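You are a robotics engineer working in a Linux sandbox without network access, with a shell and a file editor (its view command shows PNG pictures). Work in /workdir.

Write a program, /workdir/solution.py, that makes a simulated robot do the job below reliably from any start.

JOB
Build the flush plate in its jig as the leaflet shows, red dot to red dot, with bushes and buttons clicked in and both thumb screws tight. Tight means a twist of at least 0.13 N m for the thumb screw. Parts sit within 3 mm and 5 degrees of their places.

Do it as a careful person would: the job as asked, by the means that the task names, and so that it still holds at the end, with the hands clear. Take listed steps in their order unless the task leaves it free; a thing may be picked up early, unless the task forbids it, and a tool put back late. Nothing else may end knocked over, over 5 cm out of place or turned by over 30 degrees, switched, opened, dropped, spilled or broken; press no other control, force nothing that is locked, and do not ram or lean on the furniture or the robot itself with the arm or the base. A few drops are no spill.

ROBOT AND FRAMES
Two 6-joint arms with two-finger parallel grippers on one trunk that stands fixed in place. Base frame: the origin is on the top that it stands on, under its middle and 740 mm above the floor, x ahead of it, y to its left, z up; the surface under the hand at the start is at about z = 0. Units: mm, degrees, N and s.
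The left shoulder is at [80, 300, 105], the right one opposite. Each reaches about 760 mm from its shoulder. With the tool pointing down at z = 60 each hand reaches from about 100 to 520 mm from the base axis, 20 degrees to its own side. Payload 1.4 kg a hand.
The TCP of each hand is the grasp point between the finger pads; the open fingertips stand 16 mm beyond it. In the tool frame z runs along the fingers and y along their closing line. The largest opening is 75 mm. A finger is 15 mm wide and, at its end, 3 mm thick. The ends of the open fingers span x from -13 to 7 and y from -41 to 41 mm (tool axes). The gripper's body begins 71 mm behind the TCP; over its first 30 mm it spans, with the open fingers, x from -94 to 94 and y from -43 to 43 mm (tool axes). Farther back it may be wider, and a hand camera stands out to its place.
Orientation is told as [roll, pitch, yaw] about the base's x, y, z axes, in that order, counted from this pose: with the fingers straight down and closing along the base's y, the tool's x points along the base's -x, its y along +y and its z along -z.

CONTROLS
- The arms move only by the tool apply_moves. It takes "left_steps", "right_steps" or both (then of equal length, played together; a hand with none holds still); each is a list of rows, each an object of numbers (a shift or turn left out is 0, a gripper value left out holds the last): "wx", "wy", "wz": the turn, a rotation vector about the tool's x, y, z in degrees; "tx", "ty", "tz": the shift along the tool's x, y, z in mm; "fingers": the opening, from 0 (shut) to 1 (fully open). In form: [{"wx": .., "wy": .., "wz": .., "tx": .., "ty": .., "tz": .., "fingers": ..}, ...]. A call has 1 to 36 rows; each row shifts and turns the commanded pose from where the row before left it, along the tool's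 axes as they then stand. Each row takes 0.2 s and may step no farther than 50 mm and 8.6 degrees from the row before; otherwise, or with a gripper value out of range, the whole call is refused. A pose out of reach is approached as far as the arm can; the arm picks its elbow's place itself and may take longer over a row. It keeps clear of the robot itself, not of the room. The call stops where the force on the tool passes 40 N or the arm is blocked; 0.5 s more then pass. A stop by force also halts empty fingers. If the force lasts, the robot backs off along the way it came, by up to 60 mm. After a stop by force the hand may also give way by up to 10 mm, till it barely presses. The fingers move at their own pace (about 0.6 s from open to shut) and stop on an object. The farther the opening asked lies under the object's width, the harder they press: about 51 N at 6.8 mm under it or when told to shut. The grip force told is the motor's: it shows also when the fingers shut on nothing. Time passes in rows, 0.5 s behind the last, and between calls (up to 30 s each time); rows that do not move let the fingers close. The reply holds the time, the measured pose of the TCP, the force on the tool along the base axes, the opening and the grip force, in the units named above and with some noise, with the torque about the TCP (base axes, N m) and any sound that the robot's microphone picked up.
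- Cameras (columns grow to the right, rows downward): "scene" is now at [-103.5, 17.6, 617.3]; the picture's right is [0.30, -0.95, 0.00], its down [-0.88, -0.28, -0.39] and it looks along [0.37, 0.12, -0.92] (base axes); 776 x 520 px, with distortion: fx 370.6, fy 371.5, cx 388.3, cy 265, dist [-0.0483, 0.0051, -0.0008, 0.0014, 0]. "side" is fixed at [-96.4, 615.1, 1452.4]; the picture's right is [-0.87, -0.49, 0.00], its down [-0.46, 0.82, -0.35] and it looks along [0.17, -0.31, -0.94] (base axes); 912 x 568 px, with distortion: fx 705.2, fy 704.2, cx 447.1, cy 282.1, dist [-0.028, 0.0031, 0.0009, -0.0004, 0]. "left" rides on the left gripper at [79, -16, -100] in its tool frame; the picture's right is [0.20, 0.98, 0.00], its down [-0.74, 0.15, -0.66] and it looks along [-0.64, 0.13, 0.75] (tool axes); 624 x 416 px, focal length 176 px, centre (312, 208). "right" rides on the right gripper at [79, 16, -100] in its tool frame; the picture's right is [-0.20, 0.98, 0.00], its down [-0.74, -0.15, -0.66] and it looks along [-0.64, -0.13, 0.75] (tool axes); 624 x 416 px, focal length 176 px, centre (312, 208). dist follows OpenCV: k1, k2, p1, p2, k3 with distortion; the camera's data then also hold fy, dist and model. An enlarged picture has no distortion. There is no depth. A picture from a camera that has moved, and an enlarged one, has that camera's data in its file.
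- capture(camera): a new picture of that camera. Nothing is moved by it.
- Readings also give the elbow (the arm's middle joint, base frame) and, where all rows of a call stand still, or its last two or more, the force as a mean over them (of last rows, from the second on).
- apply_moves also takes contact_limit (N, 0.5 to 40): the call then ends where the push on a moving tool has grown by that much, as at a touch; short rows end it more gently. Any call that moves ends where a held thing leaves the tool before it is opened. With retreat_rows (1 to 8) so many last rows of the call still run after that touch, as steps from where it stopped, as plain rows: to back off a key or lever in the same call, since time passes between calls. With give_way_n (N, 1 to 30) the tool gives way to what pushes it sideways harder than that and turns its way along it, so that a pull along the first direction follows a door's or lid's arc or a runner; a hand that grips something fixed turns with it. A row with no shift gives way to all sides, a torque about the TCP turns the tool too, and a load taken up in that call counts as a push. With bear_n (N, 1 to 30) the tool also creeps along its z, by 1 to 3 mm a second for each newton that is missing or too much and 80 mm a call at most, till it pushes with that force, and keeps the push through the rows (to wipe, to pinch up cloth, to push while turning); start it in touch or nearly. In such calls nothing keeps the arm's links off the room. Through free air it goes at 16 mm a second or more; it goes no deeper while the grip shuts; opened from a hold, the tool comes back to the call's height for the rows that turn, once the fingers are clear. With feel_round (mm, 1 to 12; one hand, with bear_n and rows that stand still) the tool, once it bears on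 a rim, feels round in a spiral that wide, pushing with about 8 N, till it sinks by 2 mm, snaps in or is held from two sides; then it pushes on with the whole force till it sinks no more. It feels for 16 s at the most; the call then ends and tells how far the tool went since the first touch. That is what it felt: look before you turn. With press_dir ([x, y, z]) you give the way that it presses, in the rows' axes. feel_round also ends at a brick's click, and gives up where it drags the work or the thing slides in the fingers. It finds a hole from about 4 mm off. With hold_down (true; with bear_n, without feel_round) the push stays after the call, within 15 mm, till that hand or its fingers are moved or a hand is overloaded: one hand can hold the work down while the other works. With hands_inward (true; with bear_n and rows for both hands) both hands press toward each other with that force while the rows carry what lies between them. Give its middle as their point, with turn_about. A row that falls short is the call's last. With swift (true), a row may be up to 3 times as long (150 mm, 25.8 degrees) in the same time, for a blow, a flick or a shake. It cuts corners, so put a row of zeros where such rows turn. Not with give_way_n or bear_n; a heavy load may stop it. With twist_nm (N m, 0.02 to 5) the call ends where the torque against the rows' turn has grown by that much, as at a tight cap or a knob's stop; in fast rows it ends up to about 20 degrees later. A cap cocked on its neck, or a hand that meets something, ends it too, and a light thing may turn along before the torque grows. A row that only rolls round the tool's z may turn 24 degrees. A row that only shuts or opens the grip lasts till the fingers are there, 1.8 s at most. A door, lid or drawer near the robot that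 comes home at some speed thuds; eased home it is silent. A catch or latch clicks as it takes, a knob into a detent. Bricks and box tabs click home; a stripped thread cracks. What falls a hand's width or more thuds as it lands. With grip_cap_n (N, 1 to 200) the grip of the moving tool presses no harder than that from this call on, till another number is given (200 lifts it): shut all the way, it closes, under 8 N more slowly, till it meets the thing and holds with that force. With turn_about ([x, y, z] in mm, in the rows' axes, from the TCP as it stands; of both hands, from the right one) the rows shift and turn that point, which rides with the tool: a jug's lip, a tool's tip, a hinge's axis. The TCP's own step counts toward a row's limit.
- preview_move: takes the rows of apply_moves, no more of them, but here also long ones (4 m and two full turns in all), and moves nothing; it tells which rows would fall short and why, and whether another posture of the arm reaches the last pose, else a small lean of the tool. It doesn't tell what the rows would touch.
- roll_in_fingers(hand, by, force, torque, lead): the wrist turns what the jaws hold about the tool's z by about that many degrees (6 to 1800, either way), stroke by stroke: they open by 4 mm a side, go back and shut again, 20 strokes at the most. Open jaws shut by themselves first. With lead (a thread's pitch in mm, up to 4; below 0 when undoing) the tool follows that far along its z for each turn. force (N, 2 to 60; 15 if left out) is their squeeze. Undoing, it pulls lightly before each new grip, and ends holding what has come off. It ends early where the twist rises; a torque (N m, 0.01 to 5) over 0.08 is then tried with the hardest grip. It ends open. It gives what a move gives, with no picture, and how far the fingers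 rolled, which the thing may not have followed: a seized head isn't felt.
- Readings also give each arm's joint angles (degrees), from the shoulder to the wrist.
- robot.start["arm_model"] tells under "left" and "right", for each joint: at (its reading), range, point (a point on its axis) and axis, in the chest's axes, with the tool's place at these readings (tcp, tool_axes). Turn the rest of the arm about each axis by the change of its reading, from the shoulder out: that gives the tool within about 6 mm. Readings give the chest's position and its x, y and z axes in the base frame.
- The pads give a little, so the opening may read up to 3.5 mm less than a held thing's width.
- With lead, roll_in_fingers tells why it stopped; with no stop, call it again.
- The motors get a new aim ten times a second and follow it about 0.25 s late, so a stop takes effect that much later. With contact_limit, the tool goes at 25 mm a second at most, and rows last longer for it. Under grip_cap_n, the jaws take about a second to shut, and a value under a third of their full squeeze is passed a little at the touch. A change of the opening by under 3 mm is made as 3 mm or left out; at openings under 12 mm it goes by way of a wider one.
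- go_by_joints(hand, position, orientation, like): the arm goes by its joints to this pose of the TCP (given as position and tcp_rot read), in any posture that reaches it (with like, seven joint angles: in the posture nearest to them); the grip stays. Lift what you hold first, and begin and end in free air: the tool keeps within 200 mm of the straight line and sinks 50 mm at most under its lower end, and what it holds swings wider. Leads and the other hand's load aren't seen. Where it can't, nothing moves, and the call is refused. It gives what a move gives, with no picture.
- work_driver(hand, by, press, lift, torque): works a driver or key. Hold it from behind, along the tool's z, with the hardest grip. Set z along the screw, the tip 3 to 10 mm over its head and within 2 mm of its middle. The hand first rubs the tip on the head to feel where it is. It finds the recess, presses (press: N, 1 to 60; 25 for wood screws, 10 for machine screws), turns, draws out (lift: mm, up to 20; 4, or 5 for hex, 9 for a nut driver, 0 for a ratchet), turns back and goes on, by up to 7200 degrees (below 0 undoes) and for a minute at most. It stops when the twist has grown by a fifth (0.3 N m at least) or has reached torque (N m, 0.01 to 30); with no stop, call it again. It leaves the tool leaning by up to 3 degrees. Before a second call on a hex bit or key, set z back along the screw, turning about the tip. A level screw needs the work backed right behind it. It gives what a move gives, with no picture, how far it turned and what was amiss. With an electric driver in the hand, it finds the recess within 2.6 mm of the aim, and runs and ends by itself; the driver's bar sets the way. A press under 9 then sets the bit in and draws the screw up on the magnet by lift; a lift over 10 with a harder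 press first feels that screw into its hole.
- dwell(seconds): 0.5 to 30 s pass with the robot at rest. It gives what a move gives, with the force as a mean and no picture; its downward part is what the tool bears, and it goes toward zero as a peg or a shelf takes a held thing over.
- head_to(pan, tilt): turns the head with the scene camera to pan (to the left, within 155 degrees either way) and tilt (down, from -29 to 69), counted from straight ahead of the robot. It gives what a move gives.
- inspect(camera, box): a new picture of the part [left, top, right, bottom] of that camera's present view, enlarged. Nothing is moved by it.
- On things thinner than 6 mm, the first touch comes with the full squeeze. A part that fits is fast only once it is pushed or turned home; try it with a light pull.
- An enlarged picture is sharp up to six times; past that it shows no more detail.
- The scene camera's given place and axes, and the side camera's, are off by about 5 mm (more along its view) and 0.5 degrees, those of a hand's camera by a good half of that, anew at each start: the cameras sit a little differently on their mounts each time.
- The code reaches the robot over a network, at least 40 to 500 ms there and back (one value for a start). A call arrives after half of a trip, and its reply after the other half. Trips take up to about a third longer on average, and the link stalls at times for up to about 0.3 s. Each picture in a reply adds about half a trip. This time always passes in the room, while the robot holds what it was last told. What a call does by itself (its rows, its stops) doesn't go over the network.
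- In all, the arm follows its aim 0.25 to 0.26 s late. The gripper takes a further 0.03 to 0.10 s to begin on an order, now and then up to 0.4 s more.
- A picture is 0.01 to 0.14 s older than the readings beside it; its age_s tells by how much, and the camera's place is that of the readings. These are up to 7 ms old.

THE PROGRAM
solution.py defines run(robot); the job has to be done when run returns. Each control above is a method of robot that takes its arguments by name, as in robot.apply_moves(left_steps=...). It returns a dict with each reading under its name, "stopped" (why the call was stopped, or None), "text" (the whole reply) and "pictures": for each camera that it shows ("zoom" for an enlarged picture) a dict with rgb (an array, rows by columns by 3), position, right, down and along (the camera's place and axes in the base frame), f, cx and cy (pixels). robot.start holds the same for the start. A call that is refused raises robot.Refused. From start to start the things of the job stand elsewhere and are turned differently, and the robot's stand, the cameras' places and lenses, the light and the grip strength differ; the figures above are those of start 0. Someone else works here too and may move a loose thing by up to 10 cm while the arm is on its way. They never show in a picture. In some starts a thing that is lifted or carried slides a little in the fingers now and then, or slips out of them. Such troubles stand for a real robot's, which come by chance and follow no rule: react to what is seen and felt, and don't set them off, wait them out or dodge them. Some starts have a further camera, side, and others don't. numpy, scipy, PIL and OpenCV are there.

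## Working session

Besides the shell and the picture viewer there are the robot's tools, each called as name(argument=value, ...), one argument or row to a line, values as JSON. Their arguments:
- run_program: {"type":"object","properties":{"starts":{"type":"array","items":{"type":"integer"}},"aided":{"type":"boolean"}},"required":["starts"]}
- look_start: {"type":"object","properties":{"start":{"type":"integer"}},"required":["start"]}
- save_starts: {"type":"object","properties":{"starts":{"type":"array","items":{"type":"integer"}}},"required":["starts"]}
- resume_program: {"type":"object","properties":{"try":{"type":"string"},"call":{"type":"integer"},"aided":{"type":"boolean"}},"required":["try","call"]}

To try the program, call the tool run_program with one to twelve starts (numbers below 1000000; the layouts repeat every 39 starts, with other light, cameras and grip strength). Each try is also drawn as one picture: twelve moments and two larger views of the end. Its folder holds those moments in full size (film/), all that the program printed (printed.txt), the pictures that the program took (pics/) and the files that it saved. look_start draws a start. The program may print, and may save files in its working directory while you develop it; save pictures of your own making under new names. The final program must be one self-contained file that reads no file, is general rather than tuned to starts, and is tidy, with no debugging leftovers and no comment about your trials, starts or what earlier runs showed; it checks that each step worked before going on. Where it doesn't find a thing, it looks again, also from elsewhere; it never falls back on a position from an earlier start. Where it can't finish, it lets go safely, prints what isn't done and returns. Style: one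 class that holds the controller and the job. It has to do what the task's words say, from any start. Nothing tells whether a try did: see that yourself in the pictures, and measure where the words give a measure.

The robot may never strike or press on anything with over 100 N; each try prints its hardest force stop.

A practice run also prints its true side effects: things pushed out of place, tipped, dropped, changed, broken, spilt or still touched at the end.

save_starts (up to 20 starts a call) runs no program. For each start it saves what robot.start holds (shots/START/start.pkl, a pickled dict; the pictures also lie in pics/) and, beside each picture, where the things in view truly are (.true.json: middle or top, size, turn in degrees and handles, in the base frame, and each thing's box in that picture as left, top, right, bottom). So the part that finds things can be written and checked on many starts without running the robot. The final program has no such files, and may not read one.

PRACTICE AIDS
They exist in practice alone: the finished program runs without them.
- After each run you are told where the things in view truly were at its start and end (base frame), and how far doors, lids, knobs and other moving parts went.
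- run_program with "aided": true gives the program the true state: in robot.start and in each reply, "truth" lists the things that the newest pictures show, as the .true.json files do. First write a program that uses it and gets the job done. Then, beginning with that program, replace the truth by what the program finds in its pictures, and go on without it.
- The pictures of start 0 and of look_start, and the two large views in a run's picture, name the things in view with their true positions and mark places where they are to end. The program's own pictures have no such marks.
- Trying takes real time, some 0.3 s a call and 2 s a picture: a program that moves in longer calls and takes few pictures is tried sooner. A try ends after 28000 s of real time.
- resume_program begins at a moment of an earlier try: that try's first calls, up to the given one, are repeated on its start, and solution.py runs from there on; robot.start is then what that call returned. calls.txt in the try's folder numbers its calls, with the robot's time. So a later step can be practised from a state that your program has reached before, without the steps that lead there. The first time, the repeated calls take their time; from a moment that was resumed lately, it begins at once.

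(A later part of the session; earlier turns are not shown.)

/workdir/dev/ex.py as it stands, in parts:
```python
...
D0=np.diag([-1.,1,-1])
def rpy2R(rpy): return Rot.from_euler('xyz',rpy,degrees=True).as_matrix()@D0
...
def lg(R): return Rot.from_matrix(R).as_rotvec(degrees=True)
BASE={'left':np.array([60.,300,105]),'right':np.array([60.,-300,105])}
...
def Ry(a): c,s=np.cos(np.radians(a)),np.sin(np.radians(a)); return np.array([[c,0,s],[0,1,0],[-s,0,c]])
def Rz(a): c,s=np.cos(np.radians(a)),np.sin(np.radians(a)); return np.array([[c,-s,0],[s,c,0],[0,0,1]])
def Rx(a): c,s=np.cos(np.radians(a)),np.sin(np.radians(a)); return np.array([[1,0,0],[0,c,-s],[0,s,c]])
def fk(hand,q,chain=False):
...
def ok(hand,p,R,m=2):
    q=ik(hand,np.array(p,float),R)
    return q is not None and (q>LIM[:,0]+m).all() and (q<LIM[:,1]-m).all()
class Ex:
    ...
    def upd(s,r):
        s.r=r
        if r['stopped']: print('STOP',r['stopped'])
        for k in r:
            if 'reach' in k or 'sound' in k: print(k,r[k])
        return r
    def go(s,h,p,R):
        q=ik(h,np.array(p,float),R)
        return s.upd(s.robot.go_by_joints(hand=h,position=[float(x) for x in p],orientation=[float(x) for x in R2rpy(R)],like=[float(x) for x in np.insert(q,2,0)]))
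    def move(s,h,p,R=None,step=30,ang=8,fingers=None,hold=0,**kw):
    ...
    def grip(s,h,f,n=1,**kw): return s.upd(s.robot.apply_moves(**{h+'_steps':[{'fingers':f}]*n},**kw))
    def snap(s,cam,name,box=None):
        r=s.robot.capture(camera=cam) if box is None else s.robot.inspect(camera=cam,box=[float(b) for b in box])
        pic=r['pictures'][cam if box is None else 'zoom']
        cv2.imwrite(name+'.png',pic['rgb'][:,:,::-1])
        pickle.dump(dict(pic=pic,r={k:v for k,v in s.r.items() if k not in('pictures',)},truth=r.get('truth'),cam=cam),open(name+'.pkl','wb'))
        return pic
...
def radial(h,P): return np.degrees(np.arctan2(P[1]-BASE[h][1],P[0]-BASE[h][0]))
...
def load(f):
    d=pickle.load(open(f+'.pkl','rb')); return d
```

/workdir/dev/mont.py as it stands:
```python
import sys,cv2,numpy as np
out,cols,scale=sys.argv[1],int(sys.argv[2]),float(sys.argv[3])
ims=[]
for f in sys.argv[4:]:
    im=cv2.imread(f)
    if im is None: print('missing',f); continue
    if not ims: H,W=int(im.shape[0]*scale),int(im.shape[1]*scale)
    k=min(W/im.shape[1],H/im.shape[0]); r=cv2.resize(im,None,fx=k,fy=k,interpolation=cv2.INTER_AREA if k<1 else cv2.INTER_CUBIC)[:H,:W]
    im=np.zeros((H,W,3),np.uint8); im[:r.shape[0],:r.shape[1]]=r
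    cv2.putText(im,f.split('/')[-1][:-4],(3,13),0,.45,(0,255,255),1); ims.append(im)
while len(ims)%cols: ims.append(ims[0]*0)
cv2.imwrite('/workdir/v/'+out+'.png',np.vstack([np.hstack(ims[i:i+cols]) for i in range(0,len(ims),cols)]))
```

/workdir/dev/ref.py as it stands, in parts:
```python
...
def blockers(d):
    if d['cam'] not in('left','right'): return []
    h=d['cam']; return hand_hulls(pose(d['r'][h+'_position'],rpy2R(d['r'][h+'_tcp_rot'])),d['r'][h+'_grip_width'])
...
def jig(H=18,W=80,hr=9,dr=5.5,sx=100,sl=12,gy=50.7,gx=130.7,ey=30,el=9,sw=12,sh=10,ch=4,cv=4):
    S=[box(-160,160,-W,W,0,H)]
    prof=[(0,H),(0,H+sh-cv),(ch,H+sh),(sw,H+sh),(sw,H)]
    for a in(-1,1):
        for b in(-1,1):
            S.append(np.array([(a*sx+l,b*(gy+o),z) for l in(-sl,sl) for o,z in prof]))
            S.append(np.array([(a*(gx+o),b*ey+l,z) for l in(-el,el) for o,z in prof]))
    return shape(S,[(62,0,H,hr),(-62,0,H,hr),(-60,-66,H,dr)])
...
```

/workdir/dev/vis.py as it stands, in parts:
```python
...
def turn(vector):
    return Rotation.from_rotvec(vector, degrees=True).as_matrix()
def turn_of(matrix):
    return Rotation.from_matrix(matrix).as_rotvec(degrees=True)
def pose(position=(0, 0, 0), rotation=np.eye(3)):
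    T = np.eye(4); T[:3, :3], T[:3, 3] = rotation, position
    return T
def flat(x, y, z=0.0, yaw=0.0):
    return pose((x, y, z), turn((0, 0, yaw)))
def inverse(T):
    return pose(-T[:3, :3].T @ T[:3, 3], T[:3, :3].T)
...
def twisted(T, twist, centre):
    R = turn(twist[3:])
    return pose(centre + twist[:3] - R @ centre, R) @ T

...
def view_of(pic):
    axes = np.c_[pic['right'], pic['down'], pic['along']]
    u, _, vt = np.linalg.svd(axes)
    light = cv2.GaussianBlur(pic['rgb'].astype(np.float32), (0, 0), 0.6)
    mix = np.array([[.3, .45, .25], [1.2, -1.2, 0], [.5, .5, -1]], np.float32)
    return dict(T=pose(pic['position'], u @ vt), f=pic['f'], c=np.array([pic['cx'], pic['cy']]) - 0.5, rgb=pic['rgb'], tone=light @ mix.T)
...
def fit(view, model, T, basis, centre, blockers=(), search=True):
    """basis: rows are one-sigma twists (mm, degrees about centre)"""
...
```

View /workdir/v/a.png

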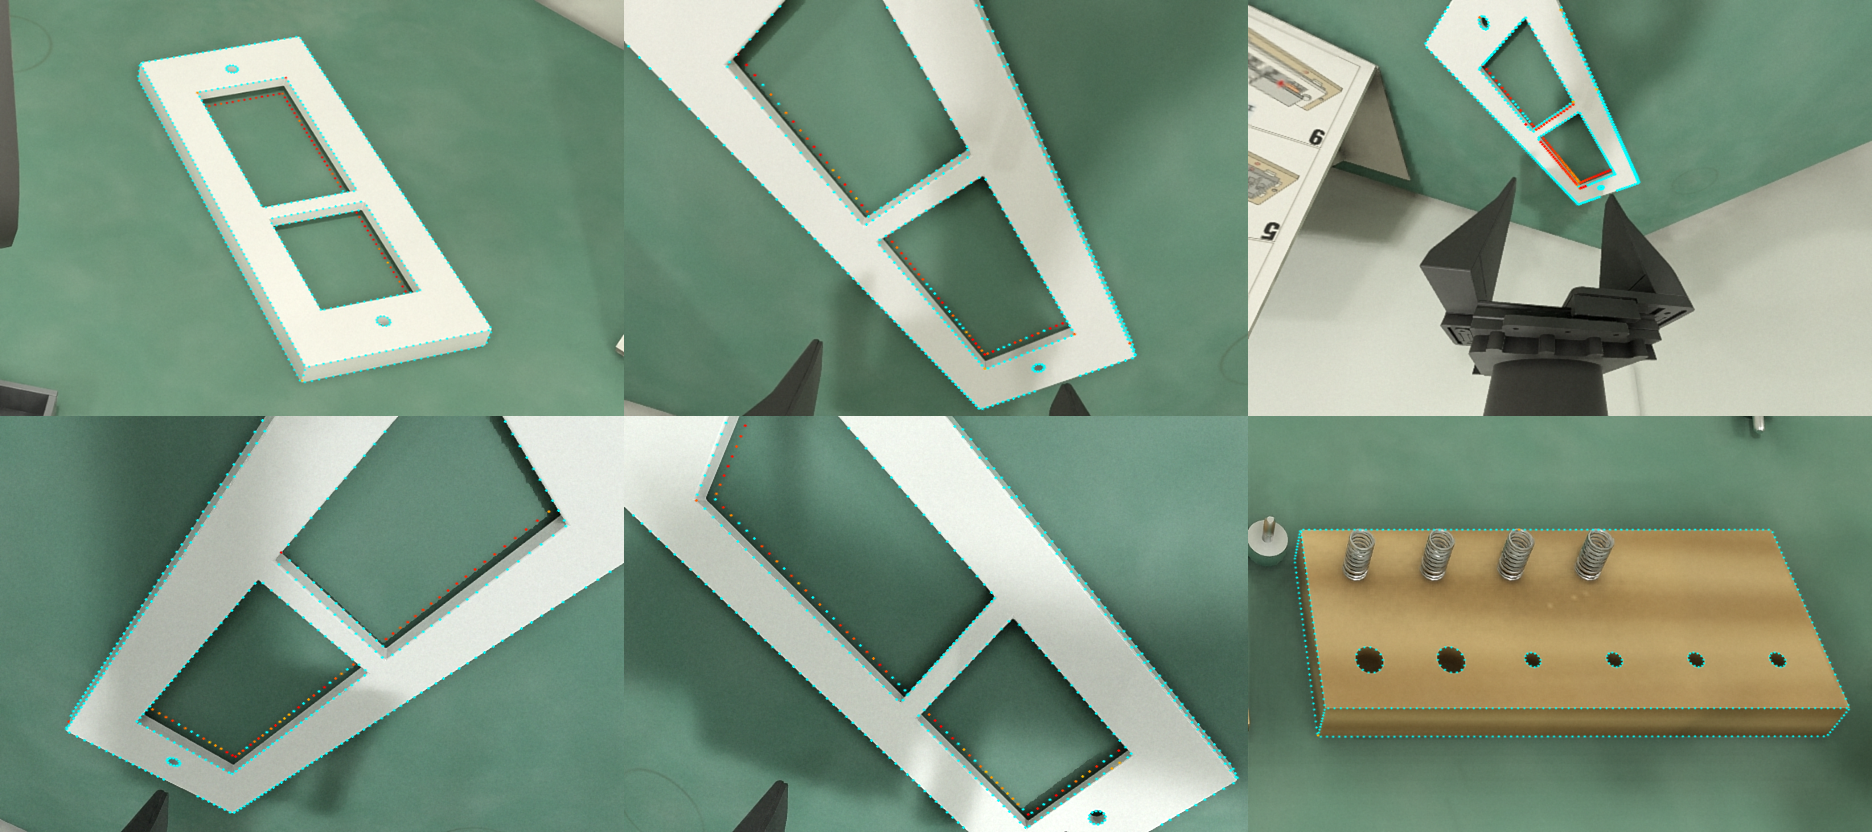

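```bash
cd /workdir; cat > dev/t3.py <<'E'
from ref import *
import glob
J=jig(H=18,gy=50.6,gx=130.6,sh=11,dr=5.4)
T0=flat(295,80,0,-90); out={}
for h in('left','right'):
    L=[]
    for fn in sorted(glob.glob(f'runs/009_start6/c{h}*.pkl')):
        d=load(fn[:-4]); v=view_of(d['pic'])
        f=fit(v,J,T0,np.diag([6,6,6,2,2,1.5]),v['T'][:3,3],blockers(d))
        Tt=pose(d['r'][h+'_position'],rpy2R(d['r'][h+'_tcp_rot'])); E=T0@inverse(f['T']); Tr=E@Tt
        q=np.delete(d['r'][h+'_joint angles'],2)
        print(h,f"{f['support']:.2f} {f['n']:.0f}",q.round(0),'dp',(Tr[:3,3]-Tt[:3,3]).round(1),'dr',turn_of(E[:3,:3]).round(1))
        if f['support']>.7: L.append((q,Tt,v['T'],E@v['T']))
    out[h]=L
pickle.dump(out,open('v/cal6.pkl','wb'))
E
python3 dev/t3.py | awk 'NR%2==0'
```

```text
left 0.87 233 [ 43.   7. 102.  43. 102.  12.] dp [-2.3  4.2 -5.5] dr [ 1.8  0.3 -0.2]
left 0.90 418 [ 45.  -1. 109.  56.  87.  97.] dp [ 2.7  3.7 -5. ] dr [2.  0.1 0. ]
left 0.87 390 [ 41. -21. 131.  43.  92.  71.] dp [ 0.7  3.2 -4.5] dr [1.8 0.2 0.1]
left 0.89 293 [ 19.   4. 104.  80.  80.  51.] dp [ 1.   0.4 -0.8] dr [ 1.3  0.2 -0.6]
left 0.80 259 [ 35.  -1. 110.  55. 105. -50.] dp [-2.6  8.1 -2.1] dr [ 1.7  0.6 -0. ]
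left 0.78 353 [ 49.  11. 100.  73.  96. -10.] dp [-1.9  6.  -0.8] dr [ 1.6 -0.  -0.7]
left 0.86 214 [32. 17. 98. 40. 76. 49.] dp [-2.7  1.2 -3.5] dr [ 1.9  0.3 -0.2]
left 0.85 397 [ 30.  -0. 104.  63.  89. -26.] dp [-4.6  4.6 -2.5] dr [ 1.6  0.4 -0.3]
left 0.86 226 [20. 19. 80. 84. 94. 86.] dp [ 2.5 -0.5 -1.6] dr [ 0.9  0.4 -0.7]
left 0.87 235 [ 38.  10. 102.  73.  90. -69.] dp [-0.8  7.7 -0.6] dr [ 1.4  0.3 -0.5]
left 0.89 225 [ 20.  -4. 115.  54.  83.  85.] dp [ 1.3  0.8 -2.3] dr [ 1.3  0.6 -0.1]
left 0.90 183 [ 58.  15. 105.  58. 110. -31.] dp [-0.3  9.9 -1.9] dr [ 1.9 -0.2 -0.1]
left 0.87 440 [ 58.  13.  92.  63. 102.  26.] dp [-1.2  6.7 -5. ] dr [ 2.1 -0.3 -0.1]
left 0.88 452 [ 24.  -0. 109.  76.  92.  21.] dp [-0.4  1.1 -0.5] dr [ 0.9  0.1 -0.4]
left 0.91 229 [ 50.   9. 105.  69.  81. -77.] dp [ 2.4 11.9 -2.7] dr [ 2.  -0.1 -0. ]
right 0.91 403 [ 51.  13. 101.  63.  99.  50.] dp [-2.1  7.8  2. ] dr [-0.6 -3.8  2. ]
right 0.91 217 [ 48.  20.  85.  84.  97. 102.] dp [-0.3 10.4  1.2] dr [-0.2 -3.6  2.5]
right 0.92 158 [ 40.  18. 100.  38.  89.  84.] dp [-3.   7.9  2.4] dr [-1.6 -3.6  0.5]
right 0.91 211 [ 66.  17. 106.  32. 114. -88.] dp [-3.7  8.1 11.6] dr [-0.6 -3.6  0.4]
right 0.87 317 [ 45.  16.  86.  51.  96. -10.] dp [-2.2  4.9  5.9] dr [-1.5 -3.6  0.4]
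right 0.87 135 [ 39. -23. 130.  46. 108.  94.] dp [-1.   5.1  7. ] dr [-1.  -3.   0.4]
right 0.81 391 [49. 10. 98. 66. 91. -8.] dp [0.9 5.  4.6] dr [-0.8 -3.1  1.7]
right 0.79 336 [ 60.  20.  86.  73.  95. -32.] dp [1.4 7.5 4.7] dr [-0.2 -3.6  1.5]
right 0.90 314 [ 52.  14.  94.  70. 100.  85.] dp [-2.4  9.3  2.5] dr [-0.6 -3.8  2. ]
right 0.86 391 [45.  9. 96. 56. 98. -5.] dp [-1.1  4.6  5.3] dr [-1.4 -3.5  1.2]
right 0.90 211 [31.  6. 97. 84. 77. 82.] dp [ 0.5  4.1 -1.3] dr [-1.1 -3.4  2.5]
right 0.89 531 [ 52.   2. 106.  50.  99.  19.] dp [-1.8  5.9  4.8] dr [-0.9 -3.7  0.7]
right 0.92 330 [ 44.  10. 105.  61.  86.  71.] dp [-2.   7.2  0.5] dr [-1.  -3.8  2. ]
right 0.89 197 [54. 38. 51. 65. 95. 10.] dp [-4.6  8.1  3.2] dr [-0.8 -3.7  0.8]
right 0.89 332 [ 61.  -2. 116.  62.  97. -71.] dp [2.5 8.3 7.9] dr [-0.2 -3.8  1.6]
```

```bash
cd /workdir; cat > dev/t4.py <<'E'
from ref import *
from scipy.optimize import least_squares
out=pickle.load(open('v/cal6.pkl','rb'))
def torque(h,q):
    p,R,pts,ax=fk(h,q,True)
    ms=[(1.2,(pts[1]+pts[2])/2,2),(1.0,(pts[2]+pts[3])/2,3),(.4,pts[4],4),(.3,pts[4]+R[:,2]*30,5),(.7,pts[4]+R[:,2]*80+R[:,0]*15,6)]
    return np.array([sum(m*np.cross(c-pts[j],[0,0,-9.81e-3])@ax[j] for m,c,k in ms if k>j) for j in range(6)])
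for h in out:
    L=out[h]; Q=np.array([l[0] for l in L]); tau=np.array([torque(h,q) for q in Q]); dq=np.diff(Q,axis=0,prepend=Q[:1])
    print(h,'tau',tau.mean(0),tau.std(0))
    for name,use in [('off',[]),('off+comp',[0]),('off+comp+back',[0,1]),('+dir',[0,1,2]),('+gain',[0,1,2,3]),('off+gain',[3])]:
        def res(x,show=False):
            r=[]
            for i,(q,Tt,Tc,Tr) in enumerate(L):
                feats=[tau[i],np.tanh(tau[i]/.03),np.sign(dq[i]),(q-Q.mean(0))/50]
                qq=q+x[:6]+sum(x[15+6*k:21+6*k]*feats[u] for k,u in enumerate(use))
                T=pose(*fk(h,qq))@inverse(pose(*fk(h,q)))@Tc@pose(x[6:9],turn(x[9:12]))
                Tm=twisted(Tr,np.r_[x[12:14],0,0,0,x[14]],np.array([295,80,0.]))
                tc=inverse(Tc)@Tt
                r.append(np.r_[(T@tc-Tm@tc)[:3,3],turn_of(T[:3,:3]@Tm[:3,:3].T)*3])
            r=np.array(r)
            if show: return r
            return np.r_[r.ravel(),x[:6]/4,x[6:9]/4,x[9:12],x[12:15]/20,x[15:]/3]
        s=least_squares(res,np.zeros(15+6*len(use)),loss='soft_l1')
        print(name,'rms',res(s.x,True).std(0)/[1,1,1,3,3,3],'\n   off',s.x[:6],'cam',s.x[6:12],'jig',s.x[12:15],*['\n   '+str(x) for x in s.x[15:].reshape(-1,6)])
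E
python3 dev/t4.py
```

```text
left tau [ 0.    5.91  4.86  0.2   0.02 -0.  ] [0.   1.37 0.33 0.32 0.14 0.02]
off rms [0.86 0.79 1.01 0.33 0.26 0.22] 
   off [-0.55 -0.07  1.26  0.18  1.17  0.32] cam [-2.24 -0.55 -4.43 -0.06 -0.26  0.12] jig [-2.41  2.8   0.98]
off+comp rms [0.71 0.65 0.94 0.27 0.21 0.22] 
   off [-0.25 -1.2   0.95  0.56  1.2   0.42] cam [-2.3  -2.05 -2.44  0.01 -0.29  0.15] jig [-4.34  2.21  0.74] 
   [-0.    0.11  0.04  0.64  0.47  0.84]
off+comp+back rms [0.69 0.59 0.92 0.28 0.2  0.22] 
   off [-0.17 -0.76  0.61  0.53  1.18  0.39] cam [-2.32 -1.95 -2.53 -0.01 -0.27  0.15] jig [-4.74  1.91  0.64] 
   [ 0.    0.11  0.05  0.33 -0.1   0.38] 
   [ 0.   -0.43  0.34  0.12  0.09  0.04]
+dir rms [0.57 0.46 0.79 0.28 0.17 0.18] 
   off [-0.26 -0.37  0.13  0.48  1.19  0.38] cam [-2.17 -1.76 -2.87 -0.01 -0.28  0.15] jig [-2.88  1.43  0.72] 
   [-0.    0.07  0.13  0.25 -0.05  0.51] 
   [ 0.   -0.21  0.08  0.11  0.05 -0.01] 
   [-0.13 -0.05 -0.1  -0.02 -0.05 -0.08]
+gain rms [0.57 0.45 0.76 0.28 0.17 0.18] 
   off [-0.25 -0.93  0.66  0.36  1.19  0.4 ] cam [-2.15 -1.59 -3.16  0.01 -0.28  0.15] jig [-3.17  1.51  0.72] 
   [ 0.    0.21 -0.02  0.5   0.17  0.49] 
   [-0.   -0.51  0.37  0.11  0.05 -0.03] 
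   [-0.14 -0.06 -0.11 -0.02 -0.05 -0.07] 
   [ 0.08 -0.75  0.18  0.28  0.16 -0.03]
off+gain rms [0.85 0.61 0.98 0.29 0.21 0.22] 
   off [-0.32 -0.16  0.96  0.54  1.2   0.35] cam [-2.27 -1.49 -2.93 -0.05 -0.28  0.12] jig [-2.91  1.74  0.77] 
   [-0.3   0.13 -0.39 -0.79 -0.19 -0.02]
right tau [ 0.    6.53  4.88  0.23 -0.01  0.  ] [0.   1.83 0.29 0.31 0.16 0.02]
off rms [0.74 0.62 0.51 0.2  0.21 0.19] 
   off [ 1.53  0.4  -0.44 -1.84  3.31 -1.15] cam [-0.48  0.8  -4.09  0.2   0.08  0.04] jig [ 4.2  -0.87  0.59]
off+comp rms [0.77 0.58 0.44 0.15 0.21 0.2 ] 
   off [ 1.54  0.03 -0.99 -1.64  3.31 -1.12] cam [-0.4  -0.03 -3.02  0.24  0.05  0.01] jig [ 4.12 -1.11  0.57] 
   [-0.    0.03  0.09  0.27  0.48 -0.28]
off+comp+back rms [0.74 0.58 0.44 0.15 0.21 0.2 ] 
   off [ 1.53  0.02 -0.76 -1.62  3.31 -1.14] cam [-0.39 -0.1  -2.96  0.25  0.05  0.01] jig [ 4.18 -1.09  0.58] 
   [ 0.    0.03  0.12  0.1   0.5  -0.7 ] 
   [ 0.    0.01 -0.42  0.08  0.01  0.04]
+dir rms [0.62 0.51 0.43 0.15 0.21 0.12] 
   off [ 1.53  0.08 -0.85 -1.67  3.29 -1.16] cam [-0.36  0.33 -3.09  0.26  0.04  0.  ] jig [ 4.18 -0.7   0.66] 
   [-0.    0.03  0.15 -0.04  0.54 -0.45] 
   [-0.    0.04 -0.47  0.1   0.01 -0.1 ] 
   [-0.1  -0.02 -0.01 -0.04 -0.04 -0.11]
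+gain rms [0.62 0.48 0.42 0.14 0.22 0.12] 
   off [ 1.55  0.16 -1.14 -1.5   3.3  -1.14] cam [-0.37 -0.01 -2.76  0.27  0.03 -0.01] jig [ 4.29 -0.49  0.66] 
   [-0.    0.01  0.21 -0.21  0.55 -0.45] 
   [ 0.    0.09 -0.63  0.07  0.02 -0.1 ] 
   [-0.1  -0.01 -0.01 -0.01 -0.04 -0.1 ] 
   [ 0.02  0.13  0.05 -0.33 -0.02 -0.  ]
off+gain rms [0.73 0.59 0.49 0.15 0.21 0.18] 
   off [ 1.55  0.28 -0.75 -1.42  3.3  -1.11] cam [-0.42 -0.4  -2.63  0.22  0.05  0.  ] jig [ 4.27 -0.86  0.58] 
   [-0.02  0.16  0.01 -0.5  -0.37 -0.04]
```

```bash
cd /workdir; cat > solution.py <<'E'
import sys; sys.path.insert(0,'/workdir/dev')
from ex import *
def run(robot):
    e=Ex(robot); t0=time.time(); print('start',time.strftime('%X'))
    for h in('left','right'):
        p,R=e.pose(h); e.move(h,p+[-30,0,40],Ry(-10)@R)
        p,R=fk(h,[-125,20,75,60,90,0]); e.go(h,p,R); print(h,e.q(h),e.r['clock'])
    for i,(pan,tilt) in enumerate([(45,55),(0,55),(-45,55)]):
        e.upd(robot.head_to(pan=pan,tilt=tilt))
        e.snap('scene',f's{i}')
        for j,(x,y) in enumerate([(40,20),(380,20),(40,250),(380,250)]):
            e.snap('scene',f's{i}{j}',[x,y,x+356,y+238])
    for h in('left','right'):
        p,R=fk(h,[-60,0,80,60,90,0]); e.go(h,p,R)
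        for f in (1,.5,0):
            e.grip(h,f); e.snap(h,f'g{h}{int(f*10):02d}',[212,130,412,263])
    print('end',time.strftime('%X'),e.r['clock'])
E
```

```text
(no output)
```

run_program(
  starts=[0,2,8,9,22,26,33,37],
)

```text
start 0: the program ran to its end; ended at 27 s after 36 calls; force stops 0; side effects: none; picture: runs/010_start0/film.png
truly, at the start (base frame, mm): back frame middle [219.0, 504.0, 16.0], turned 118.0 degrees; face plate middle [494.0, 569.0, 7.0], turned 56.0 degrees; blue push rod middle [393.0, -145.0, 5.0], turned 85.0 degrees; rocker middle [54.0, -149.0, 5.0], turned -70.0 degrees; green push rod middle [213.0, -129.0, 21.0], turned 71.0 degrees; rocker middle [574.0, -177.0, 5.0], turned 170.0 degrees; spring middle [289.0, -40.0, 45.0], turned -90.0 degrees; spring middle [289.0, -80.0, 45.0], turned -90.0 degrees; spring middle [289.0, -120.0, 45.0], turned -90.0 degrees; spring middle [289.0, -160.0, 45.0], turned -90.0 degrees; guide bush middle [422.0, 271.0, 9.0], turned -48.0 degrees; thumb screw middle [169.0, -257.0, 11.0], turned 120.0 degrees; large button middle [467.0, 41.0, 8.0], turned -93.0 degrees; guide bush middle [356.0, -215.0, 9.0], turned 65.0 degrees; thumb screw middle [211.0, -327.0, 11.0], turned 93.0 degrees; small button middle [450.0, -74.0, 8.0], turned 94.0 degrees
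truly, at the end (base frame, mm): back frame middle [219.0, 504.0, 16.0], turned 118.0 degrees; face plate middle [494.0, 569.0, 7.0], turned 56.0 degrees; blue push rod middle [393.0, -145.0, 5.0], turned 85.0 degrees; rocker middle [54.0, -149.0, 5.0], turned -70.0 degrees; green push rod middle [213.0, -129.0, 21.0], turned 71.0 degrees; rocker middle [574.0, -177.0, 5.0], turned 170.0 degrees; spring middle [289.0, -40.0, 45.0], turned -90.0 degrees; spring middle [289.0, -80.0, 45.0], turned -90.0 degrees; spring middle [289.0, -120.0, 45.0], turned -90.0 degrees; spring middle [289.0, -160.0, 45.0], turned -90.0 degrees; guide bush middle [422.0, 271.0, 9.0], turned -48.0 degrees; thumb screw middle [169.0, -257.0, 11.0], turned 120.0 degrees; large button middle [467.0, 41.0, 8.0], turned -93.0 degrees; guide bush middle [356.0, -215.0, 9.0], turned 65.0 degrees; thumb screw middle [211.0, -327.0, 11.0], turned 93.0 degrees; small button middle [450.0, -74.0, 8.0], turned 94.0 degrees
start 18:14:39
left [-124.8   19.6   75.4   59.9   90.    -0.2] 3.5
right [-124.9   19.9   74.4   59.8   89.9    0.3] 6.9
end 18:15:22 26.6

start 2: the program ran to its end; ended at 29 s after 36 calls; force stops 0; side effects: none; picture: runs/010_start2/film.png
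truly, at the start (base frame, mm): back frame middle [197.0, 56.0, 16.0], turned -61.0 degrees; face plate middle [540.0, 4.0, 7.0], turned -4.0 degrees; blue push rod middle [423.0, -614.0, 5.0], turned -12.0 degrees; rocker middle [173.0, -773.0, 5.0], turned 22.0 degrees; green push rod middle [407.0, -695.0, 5.0], turned 98.0 degrees; rocker middle [170.0, -606.0, 5.0], turned 22.0 degrees; spring middle [289.0, -540.0, 45.0], turned -90.0 degrees; spring middle [289.0, -580.0, 45.0], turned -90.0 degrees; spring middle [289.0, -620.0, 45.0], turned -90.0 degrees; spring middle [289.0, -660.0, 45.0], turned -90.0 degrees; thumb screw middle [350.0, -497.0, 11.0], turned -29.0 degrees; large button middle [39.0, -510.0, 8.0], turned 50.0 degrees; guide bush middle [405.0, -785.0, 9.0], turned -113.0 degrees; thumb screw middle [310.0, -796.0, 11.0], turned 6.0 degrees; small button middle [523.0, -704.0, 8.0], turned 173.0 degrees; parts board middle [265.0, -640.0, 20.0], turned -90.0 degrees
truly, at the end (base frame, mm): back frame middle [197.0, 56.0, 16.0], turned -61.0 degrees; face plate middle [540.0, 4.0, 7.0], turned -4.0 degrees; blue push rod middle [423.0, -614.0, 5.0], turned -12.0 degrees; rocker middle [173.0, -773.0, 5.0], turned 22.0 degrees; green push rod middle [407.0, -695.0, 5.0], turned 98.0 degrees; rocker middle [170.0, -606.0, 5.0], turned 22.0 degrees; spring middle [289.0, -540.0, 45.0], turned -90.0 degrees; spring middle [289.0, -580.0, 45.0], turned -90.0 degrees; spring middle [289.0, -620.0, 45.0], turned -90.0 degrees; spring middle [289.0, -660.0, 45.0], turned -90.0 degrees; thumb screw middle [350.0, -497.0, 11.0], turned -29.0 degrees; large button middle [39.0, -510.0, 8.0], turned 50.0 degrees; guide bush middle [405.0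, -785.0, 9.0], turned -113.0 degrees; thumb screw middle [310.0, -796.0, 11.0], turned 6.0 degrees; small button middle [523.0, -704.0, 8.0], turned 173.0 degrees; parts board middle [265.0, -640.0, 20.0], turned -90.0 degrees
start 18:14:39
STOP stopped (left hand): the arm was blocked (forearm on something outside); the commanded pose is now the measured one
left [-16.8  10.   82.1  77.1  79.8  -3.9] 2.7
right [-124.7   19.6   75.7   60.    90.    -0.3] 5.3
STOP stopped (left hand): the arm was blocked (forearm on something outside); the commanded pose is now the measured one
end 18:15:24 28.8

start 8: the program ran to its end; ended at 21 s after 36 calls; force stops 0; side effects: none; picture: runs/010_start8/film.png
truly, at the start (base frame, mm): back frame middle [233.0, 521.0, 16.0], turned -65.0 degrees; face plate middle [421.0, 444.0, 7.0], turned -84.0 degrees; blue push rod middle [283.0, 0.0, 5.0], turned -144.0 degrees; rocker middle [564.0, -110.0, 5.0], turned -102.0 degrees; green push rod middle [138.0, -144.0, 5.0], turned 53.0 degrees; rocker middle [475.0, -126.0, 5.0], turned -91.0 degrees; spring middle [289.0, -40.0, 45.0], turned -90.0 degrees; spring middle [289.0, -80.0, 45.0], turned -90.0 degrees; spring middle [289.0, -120.0, 45.0], turned -90.0 degrees; spring middle [289.0, -160.0, 45.0], turned -90.0 degrees; guide bush middle [116.0, -13.0, 9.0], turned 63.0 degrees; thumb screw middle [486.0, -255.0, 11.0], turned 36.0 degrees; large button middle [394.0, -88.0, 8.0], turned 118.0 degrees; guide bush middle [105.0, 128.0, 9.0], turned -87.0 degrees; thumb screw middle [515.0, -63.0, 11.0], turned 132.0 degrees; small button middle [376.0, -231.0, 8.0], turned 44.0 degrees
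truly, at the end (base frame, mm): back frame middle [233.0, 521.0, 16.0], turned -65.0 degrees; face plate middle [421.0, 444.0, 7.0], turned -84.0 degrees; blue push rod middle [283.0, 0.0, 5.0], turned -144.0 degrees; rocker middle [564.0, -110.0, 5.0], turned -102.0 degrees; green push rod middle [138.0, -144.0, 5.0], turned 53.0 degrees; rocker middle [475.0, -126.0, 5.0], turned -91.0 degrees; spring middle [289.0, -40.0, 45.0], turned -90.0 degrees; spring middle [289.0, -80.0, 45.0], turned -90.0 degrees; spring middle [289.0, -120.0, 45.0], turned -90.0 degrees; spring middle [289.0, -160.0, 45.0], turned -90.0 degrees; guide bush middle [116.0, -13.0, 9.0], turned 63.0 degrees; thumb screw middle [486.0, -255.0, 11.0], turned 36.0 degrees; large button middle [394.0, -88.0, 8.0], turned 118.0 degrees; guide bush middle [105.0, 128.0, 9.0], turned -87.0 degrees; thumb screw middle [515.0, -63.0, 11.0], turned 132.0 degrees; small button middle [376.0, -231.0, 8.0], turned 44.0 degrees
start 18:14:39
left [-1.248e+02  2.010e+01  7.490e+01  6.010e+01  9.000e+01 -1.000e-01] 3.2
right [-124.9   19.8   74.9   60.3   90.     0.2] 6.3
end 18:15:19 21.3

start 9: the program ran to its end; ended at 22 s after 36 calls; force stops 0; side effects: none; picture: runs/010_start9/film.png
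truly, at the start (base frame, mm): back frame middle [73.0, 512.0, 16.0], turned -2.0 degrees; face plate middle [320.0, 548.0, 7.0], turned 86.0 degrees; blue push rod middle [236.0, -225.0, 21.0], turned 146.0 degrees; rocker middle [7.0, -190.0, 5.0], turned 98.0 degrees; green push rod middle [39.0, -77.0, 5.0], turned 166.0 degrees; rocker middle [338.0, -179.0, 5.0], turned 176.0 degrees; spring middle [201.0, -64.0, 45.0], turned -88.0 degrees; spring middle [202.0, -104.0, 45.0], turned -88.0 degrees; spring middle [204.0, -144.0, 45.0], turned -88.0 degrees; spring middle [206.0, -184.0, 45.0], turned -88.0 degrees; guide bush middle [54.0, 176.0, 9.0], turned -26.0 degrees; thumb screw middle [254.0, -340.0, 11.0], turned -103.0 degrees; large button middle [378.0, -21.0, 8.0], turned -126.0 degrees; guide bush middle [-10.0, 137.0, 9.0], turned 87.0 degrees; thumb screw middle [250.0, -261.0, 11.0], turned 143.0 degrees; small button middle [421.0, -279.0, 8.0], turned 77.0 degrees
truly, at the end (base frame, mm): back frame middle [73.0, 512.0, 16.0], turned -2.0 degrees; face plate middle [320.0, 548.0, 7.0], turned 86.0 degrees; blue push rod middle [236.0, -225.0, 21.0], turned 146.0 degrees; rocker middle [7.0, -190.0, 5.0], turned 98.0 degrees; green push rod middle [39.0, -77.0, 5.0], turned 166.0 degrees; rocker middle [338.0, -179.0, 5.0], turned 176.0 degrees; spring middle [201.0, -64.0, 45.0], turned -88.0 degrees; spring middle [202.0, -104.0, 45.0], turned -88.0 degrees; spring middle [204.0, -144.0, 45.0], turned -88.0 degrees; spring middle [206.0, -184.0, 45.0], turned -88.0 degrees; guide bush middle [54.0, 176.0, 9.0], turned -26.0 degrees; thumb screw middle [254.0, -340.0, 11.0], turned -103.0 degrees; large button middle [378.0, -21.0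, 8.0], turned -126.0 degrees; guide bush middle [-10.0, 137.0, 9.0], turned 87.0 degrees; thumb screw middle [250.0, -261.0, 11.0], turned 143.0 degrees; small button middle [421.0, -279.0, 8.0], turned 77.0 degrees
start 18:15:00
left [-1.248e+02  1.960e+01  7.500e+01  6.000e+01  9.010e+01  1.000e-01] 3.2
right [-125.    19.8   74.5   60.    89.8    0.2] 6.4
end 18:15:38 22.3

start 22: the program ran to its end; ended at 26 s after 36 calls; force stops 0; side effects: none; picture: runs/010_start22/film.png
truly, at the start (base frame, mm): back frame middle [425.0, 435.0, 16.0], turned 2.0 degrees; face plate middle [714.0, 393.0, 7.0], turned -117.0 degrees; blue push rod middle [36.0, -131.0, 5.0], turned 76.0 degrees; rocker middle [432.0, -49.0, 5.0], turned 83.0 degrees; green push rod middle [101.0, 52.0, 5.0], turned -165.0 degrees; rocker middle [169.0, 150.0, 5.0], turned -11.0 degrees; spring middle [247.0, 50.0, 45.0], turned -135.0 degrees; spring middle [218.0, 22.0, 45.0], turned -135.0 degrees; spring middle [190.0, -6.0, 45.0], turned -135.0 degrees; spring middle [162.0, -35.0, 45.0], turned -135.0 degrees; guide bush middle [282.0, -32.0, 9.0], turned 30.0 degrees; thumb screw middle [263.0, 102.0, 15.0], turned 105.0 degrees; large button middle [586.0, 119.0, 8.0], turned 36.0 degrees; guide bush middle [246.0, 247.0, 9.0], turned -140.0 degrees; thumb screw middle [288.0, 24.0, 11.0], turned 52.0 degrees; small button middle [162.0, -159.0, 8.0], turned 151.0 degrees
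truly, at the end (base frame, mm): back frame middle [425.0, 435.0, 16.0], turned 2.0 degrees; face plate middle [714.0, 393.0, 7.0], turned -117.0 degrees; blue push rod middle [36.0, -131.0, 5.0], turned 76.0 degrees; rocker middle [432.0, -49.0, 5.0], turned 83.0 degrees; green push rod middle [101.0, 52.0, 5.0], turned -165.0 degrees; rocker middle [169.0, 150.0, 5.0], turned -11.0 degrees; spring middle [247.0, 50.0, 45.0], turned -135.0 degrees; spring middle [218.0, 22.0, 45.0], turned -135.0 degrees; spring middle [190.0, -6.0, 45.0], turned -135.0 degrees; spring middle [162.0, -35.0, 45.0], turned -135.0 degrees; guide bush middle [282.0, -32.0, 9.0], turned 30.0 degrees; thumb screw middle [263.0, 102.0, 15.0], turned 105.0 degrees; large button middle [586.0, 119.0, 8.0], turned 36.0 degrees; guide bush middle [246.0, 247.0, 9.0], turned -140.0 degrees; thumb screw middle [288.0, 24.0, 11.0], turned 52.0 degrees; small button middle [162.0, -159.0, 8.0], turned 151.0 degrees
start 18:15:00
left [-1.248e+02  1.950e+01  7.420e+01  6.000e+01  9.000e+01  1.000e-01] 3.4
STOP stopped (right hand): the arm was blocked; the commanded pose is now the measured one
right [-19.   10.5  82.8  76.   91.1   1. ] 5.9
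STOP stopped (right hand): the arm was blocked; the commanded pose is now the measured one
end 18:15:40 25.9

start 26: the program ran to its end; ended at 24 s after 36 calls; force stops 1, the hardest at 40 N; side effects: none; picture: runs/010_start26/film.png
truly, at the start (base frame, mm): back frame middle [163.0, -16.0, 16.0], turned -96.0 degrees; face plate middle [430.0, -13.0, 7.0], turned -77.0 degrees; blue push rod middle [50.0, -478.0, 5.0], turned 18.0 degrees; rocker middle [79.0, -725.0, 5.0], turned 41.0 degrees; green push rod middle [122.0, -491.0, 5.0], turned -72.0 degrees; rocker middle [367.0, -631.0, 5.0], turned -63.0 degrees; spring middle [289.0, -540.0, 45.0], turned -90.0 degrees; spring middle [289.0, -580.0, 45.0], turned -90.0 degrees; spring middle [289.0, -620.0, 45.0], turned -90.0 degrees; spring middle [289.0, -660.0, 45.0], turned -90.0 degrees; guide bush middle [473.0, -527.0, 9.0], turned 118.0 degrees; thumb screw middle [141.0, -402.0, 11.0], turned 170.0 degrees; large button middle [438.0, -244.0, 8.0], turned -157.0 degrees; guide bush middle [593.0, -742.0, 9.0], turned 60.0 degrees; thumb screw middle [337.0, -514.0, 11.0], turned -124.0 degrees; small button middle [476.0, -659.0, 8.0], turned 46.0 degrees
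truly, at the end (base frame, mm): back frame middle [163.0, -16.0, 16.0], turned -96.0 degrees; face plate middle [430.0, -13.0, 7.0], turned -77.0 degrees; blue push rod middle [50.0, -478.0, 5.0], turned 18.0 degrees; rocker middle [79.0, -725.0, 5.0], turned 41.0 degrees; green push rod middle [122.0, -491.0, 5.0], turned -72.0 degrees; rocker middle [367.0, -631.0, 5.0], turned -63.0 degrees; spring middle [289.0, -540.0, 45.0], turned -90.0 degrees; spring middle [289.0, -580.0, 45.0], turned -90.0 degrees; spring middle [289.0, -620.0, 45.0], turned -90.0 degrees; spring middle [289.0, -660.0, 45.0], turned -90.0 degrees; guide bush middle [473.0, -527.0, 9.0], turned 118.0 degrees; thumb screw middle [141.0, -402.0, 11.0], turned 170.0 degrees; large button middle [438.0, -244.0, 8.0], turned -157.0 degrees; guide bush middle [593.0, -742.0, 9.0], turned 60.0 degrees; thumb screw middle [337.0, -514.0, 11.0], turned -124.0 degrees; small button middle [476.0, -659.0, 8.0], turned 46.0 degrees
start 18:14:59
STOP stopped (left hand): the force on the tool passed its limit at 40 N (the readings are from after the stop); the commanded pose is now the measured one
left [-14.1  10.   83.2  75.6  88.5  -1. ] 2.3
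right [-124.9   19.9   75.    60.3   90.    -0.2] 4.8
STOP stopped (left hand): the arm was blocked (forearm on something outside); the commanded pose is now the measured one
end 18:15:39 24.2

start 33: the program ran to its end; ended at 37 s after 36 calls; force stops 0; side effects: none; picture: runs/010_start33/film.png
truly, at the start (base frame, mm): back frame middle [110.0, 565.0, 16.0], turned 107.0 degrees; face plate middle [411.0, 648.0, 7.0], turned 68.0 degrees; blue push rod middle [158.0, 172.0, 5.0], turned 83.0 degrees; rocker middle [412.0, 46.0, 5.0], turned 14.0 degrees; green push rod middle [209.0, 207.0, 15.0], turned 162.0 degrees; rocker middle [502.0, 41.0, 5.0], turned 80.0 degrees; spring middle [289.0, 60.0, 45.0], turned -90.0 degrees; spring middle [289.0, 20.0, 45.0], turned -90.0 degrees; spring middle [289.0, -20.0, 45.0], turned -90.0 degrees; spring middle [289.0, -60.0, 45.0], turned -90.0 degrees; guide bush middle [109.0, 47.0, 9.0], turned 145.0 degrees; thumb screw middle [531.0, -8.0, 11.0], turned 153.0 degrees; large button middle [457.0, 229.0, 8.0], turned -134.0 degrees; guide bush middle [395.0, -86.0, 9.0], turned -18.0 degrees; thumb screw middle [318.0, -194.0, 11.0], turned -125.0 degrees; small button middle [407.0, -174.0, 8.0], turned 79.0 degrees
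truly, at the end (base frame, mm): back frame middle [110.0, 565.0, 16.0], turned 107.0 degrees; face plate middle [411.0, 648.0, 7.0], turned 68.0 degrees; blue push rod middle [158.0, 172.0, 5.0], turned 83.0 degrees; rocker middle [412.0, 46.0, 5.0], turned 14.0 degrees; green push rod middle [209.0, 207.0, 15.0], turned 162.0 degrees; rocker middle [502.0, 41.0, 5.0], turned 80.0 degrees; spring middle [289.0, 60.0, 45.0], turned -90.0 degrees; spring middle [289.0, 20.0, 45.0], turned -90.0 degrees; spring middle [289.0, -20.0, 45.0], turned -90.0 degrees; spring middle [289.0, -60.0, 45.0], turned -90.0 degrees; guide bush middle [109.0, 47.0, 9.0], turned 145.0 degrees; thumb screw middle [531.0, -8.0, 11.0], turned 153.0 degrees; large button middle [457.0, 229.0, 8.0], turned -134.0 degrees; guide bush middle [395.0, -86.0, 9.0], turned -18.0 degrees; thumb screw middle [318.0, -194.0, 11.0], turned -125.0 degrees; small button middle [407.0, -174.0, 8.0], turned 79.0 degrees
start 18:14:39
left [-124.7   19.8   75.1   60.    90.2    0.2] 3.7
right [-1.249e+02  1.950e+01  7.450e+01  5.990e+01  8.980e+01  1.000e-01] 7.5
end 18:15:28 36.5

start 37: the program ran to its end; ended at 28 s after 36 calls; force stops 0; side effects: none; picture: runs/010_start37/film.png
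truly, at the start (base frame, mm): back frame middle [57.0, 556.0, 16.0], turned 40.0 degrees; face plate middle [427.0, 728.0, 7.0], turned 28.0 degrees; blue push rod middle [407.0, 171.0, 5.0], turned -174.0 degrees; rocker middle [80.0, 47.0, 5.0], turned -77.0 degrees; green push rod middle [297.0, 157.0, 5.0], turned -59.0 degrees; rocker middle [464.0, -6.0, 5.0], turned 36.0 degrees; spring middle [215.0, 111.0, 45.0], turned -85.0 degrees; spring middle [218.0, 71.0, 45.0], turned -85.0 degrees; spring middle [222.0, 31.0, 45.0], turned -85.0 degrees; spring middle [225.0, -8.0, 45.0], turned -85.0 degrees; guide bush middle [449.0, 145.0, 9.0], turned -145.0 degrees; thumb screw middle [279.0, -161.0, 11.0], turned -146.0 degrees; large button middle [409.0, 273.0, 8.0], turned -107.0 degrees; guide bush middle [367.0, -27.0, 9.0], turned -125.0 degrees; thumb screw middle [354.0, -116.0, 11.0], turned 5.0 degrees; small button middle [321.0, 48.0, 8.0], turned -92.0 degrees
truly, at the end (base frame, mm): back frame middle [57.0, 556.0, 16.0], turned 40.0 degrees; face plate middle [427.0, 728.0, 7.0], turned 28.0 degrees; blue push rod middle [407.0, 171.0, 5.0], turned -174.0 degrees; rocker middle [80.0, 47.0, 5.0], turned -77.0 degrees; green push rod middle [297.0, 157.0, 5.0], turned -59.0 degrees; rocker middle [464.0, -6.0, 5.0], turned 36.0 degrees; spring middle [215.0, 111.0, 45.0], turned -85.0 degrees; spring middle [218.0, 71.0, 45.0], turned -85.0 degrees; spring middle [222.0, 31.0, 45.0], turned -85.0 degrees; spring middle [225.0, -8.0, 45.0], turned -85.0 degrees; guide bush middle [449.0, 145.0, 9.0], turned -145.0 degrees; thumb screw middle [279.0, -161.0, 11.0], turned -146.0 degrees; large button middle [409.0, 273.0, 8.0], turned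 -107.0 degrees; guide bush middle [367.0, -27.0, 9.0], turned -125.0 degrees; thumb screw middle [354.0, -116.0, 11.0], turned 5.0 degrees; small button middle [321.0, 48.0, 8.0], turned -92.0 degrees
start 18:14:58
left [-1.247e+02  1.970e+01  7.530e+01  6.000e+01  9.010e+01 -1.000e-01] 3.4
right [-1.248e+02  1.970e+01  7.510e+01  5.990e+01  9.000e+01  1.000e-01] 6.8
end 18:15:40 27.6
```

```bash
cd /workdir/runs; ls; python3 ../dev/mont.py a 3 .8 *_start2/s?.png *_start22/s?.png *_start37/s?.png
```

```text
003_start0
004_start6
005_start6
006_start6
007_start6
008_start1
009_start6
010_start0
010_start2
010_start22
010_start26
010_start33
010_start37
010_start8
010_start9
```

View /workdir/v/a.png

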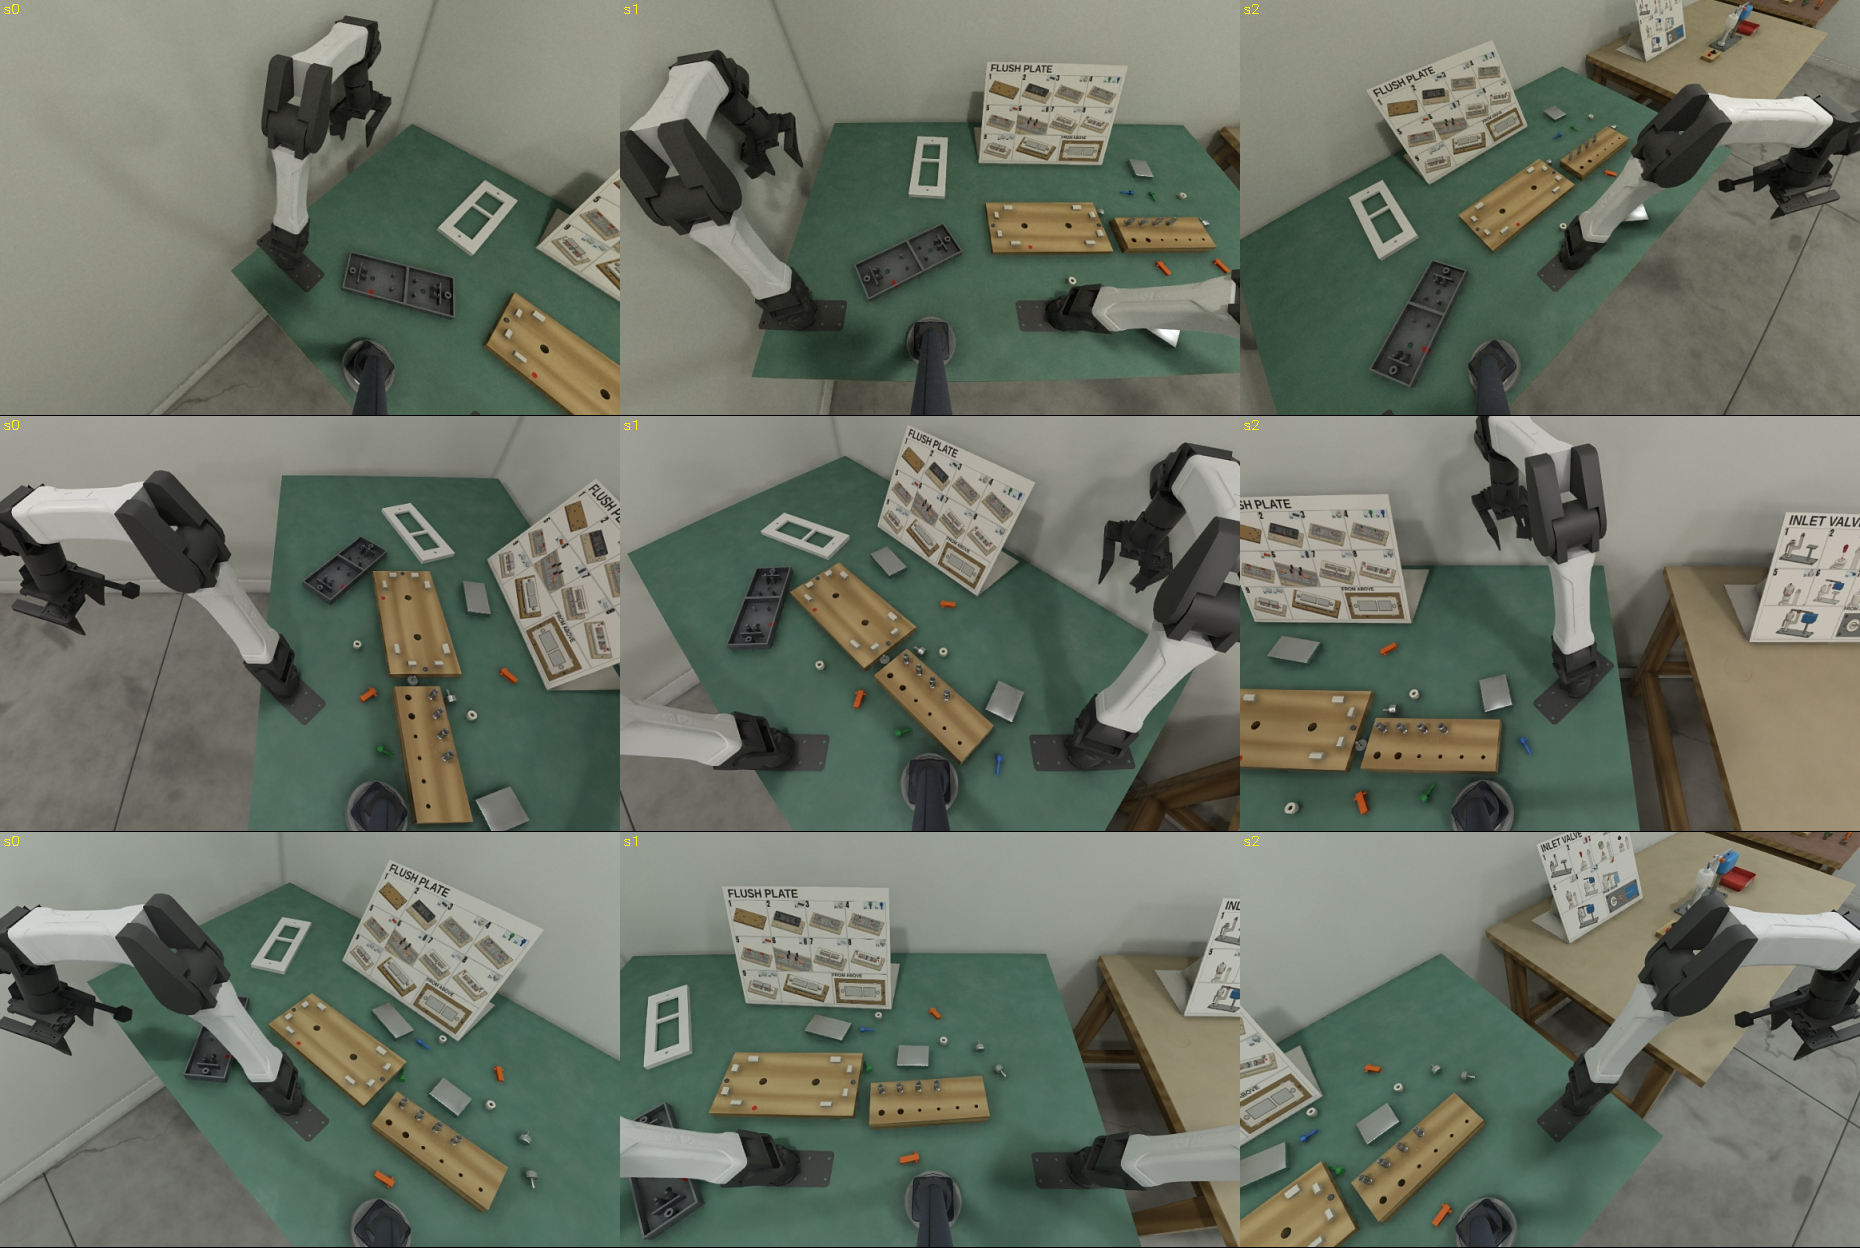

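```bash
cd /workdir; cat > solution.py <<'E'
import sys; sys.path.insert(0,'/workdir/dev')
from ex import *
import os
def run(robot):
    e=Ex(robot); rng=np.random.default_rng(os.getpid()); out=[]
    h='left'; p0,R0=e.pose(h); t0=time.time()
    while len(out)<900 and time.time()-t0<330:
        if rng.random()<.75:
            a=rng.uniform(-110,60); p=BASE[h]*[1,1,0]+Rz(a)@[rng.uniform(40,280),0,rng.uniform(15,200)*rng.random()**.5+10]
        else: p=np.array([rng.uniform(-60,200),rng.uniform(-160,200),rng.uniform(15,200)])
        R=Rz(radial(h,p))@Ry(rng.uniform(-45,40))@Rx(rng.uniform(-35,35))@Rz(rng.uniform(-130,130))@D0
        if not ok(h,p,R,3): continue
        row=dict(zip(['wx','wy','wz','tx','ty','tz'],map(float,np.r_[lg(R0.T@R),R0.T@(p-p0)])))
        try: t=robot.preview_move(left_steps=[row])['text']
        except robot.Refused as x: t='REF'+str(x)
        out.append((p,R,t))
    pickle.dump(out,open('probe.pkl','wb'))
E
```

```text
(no output)
```

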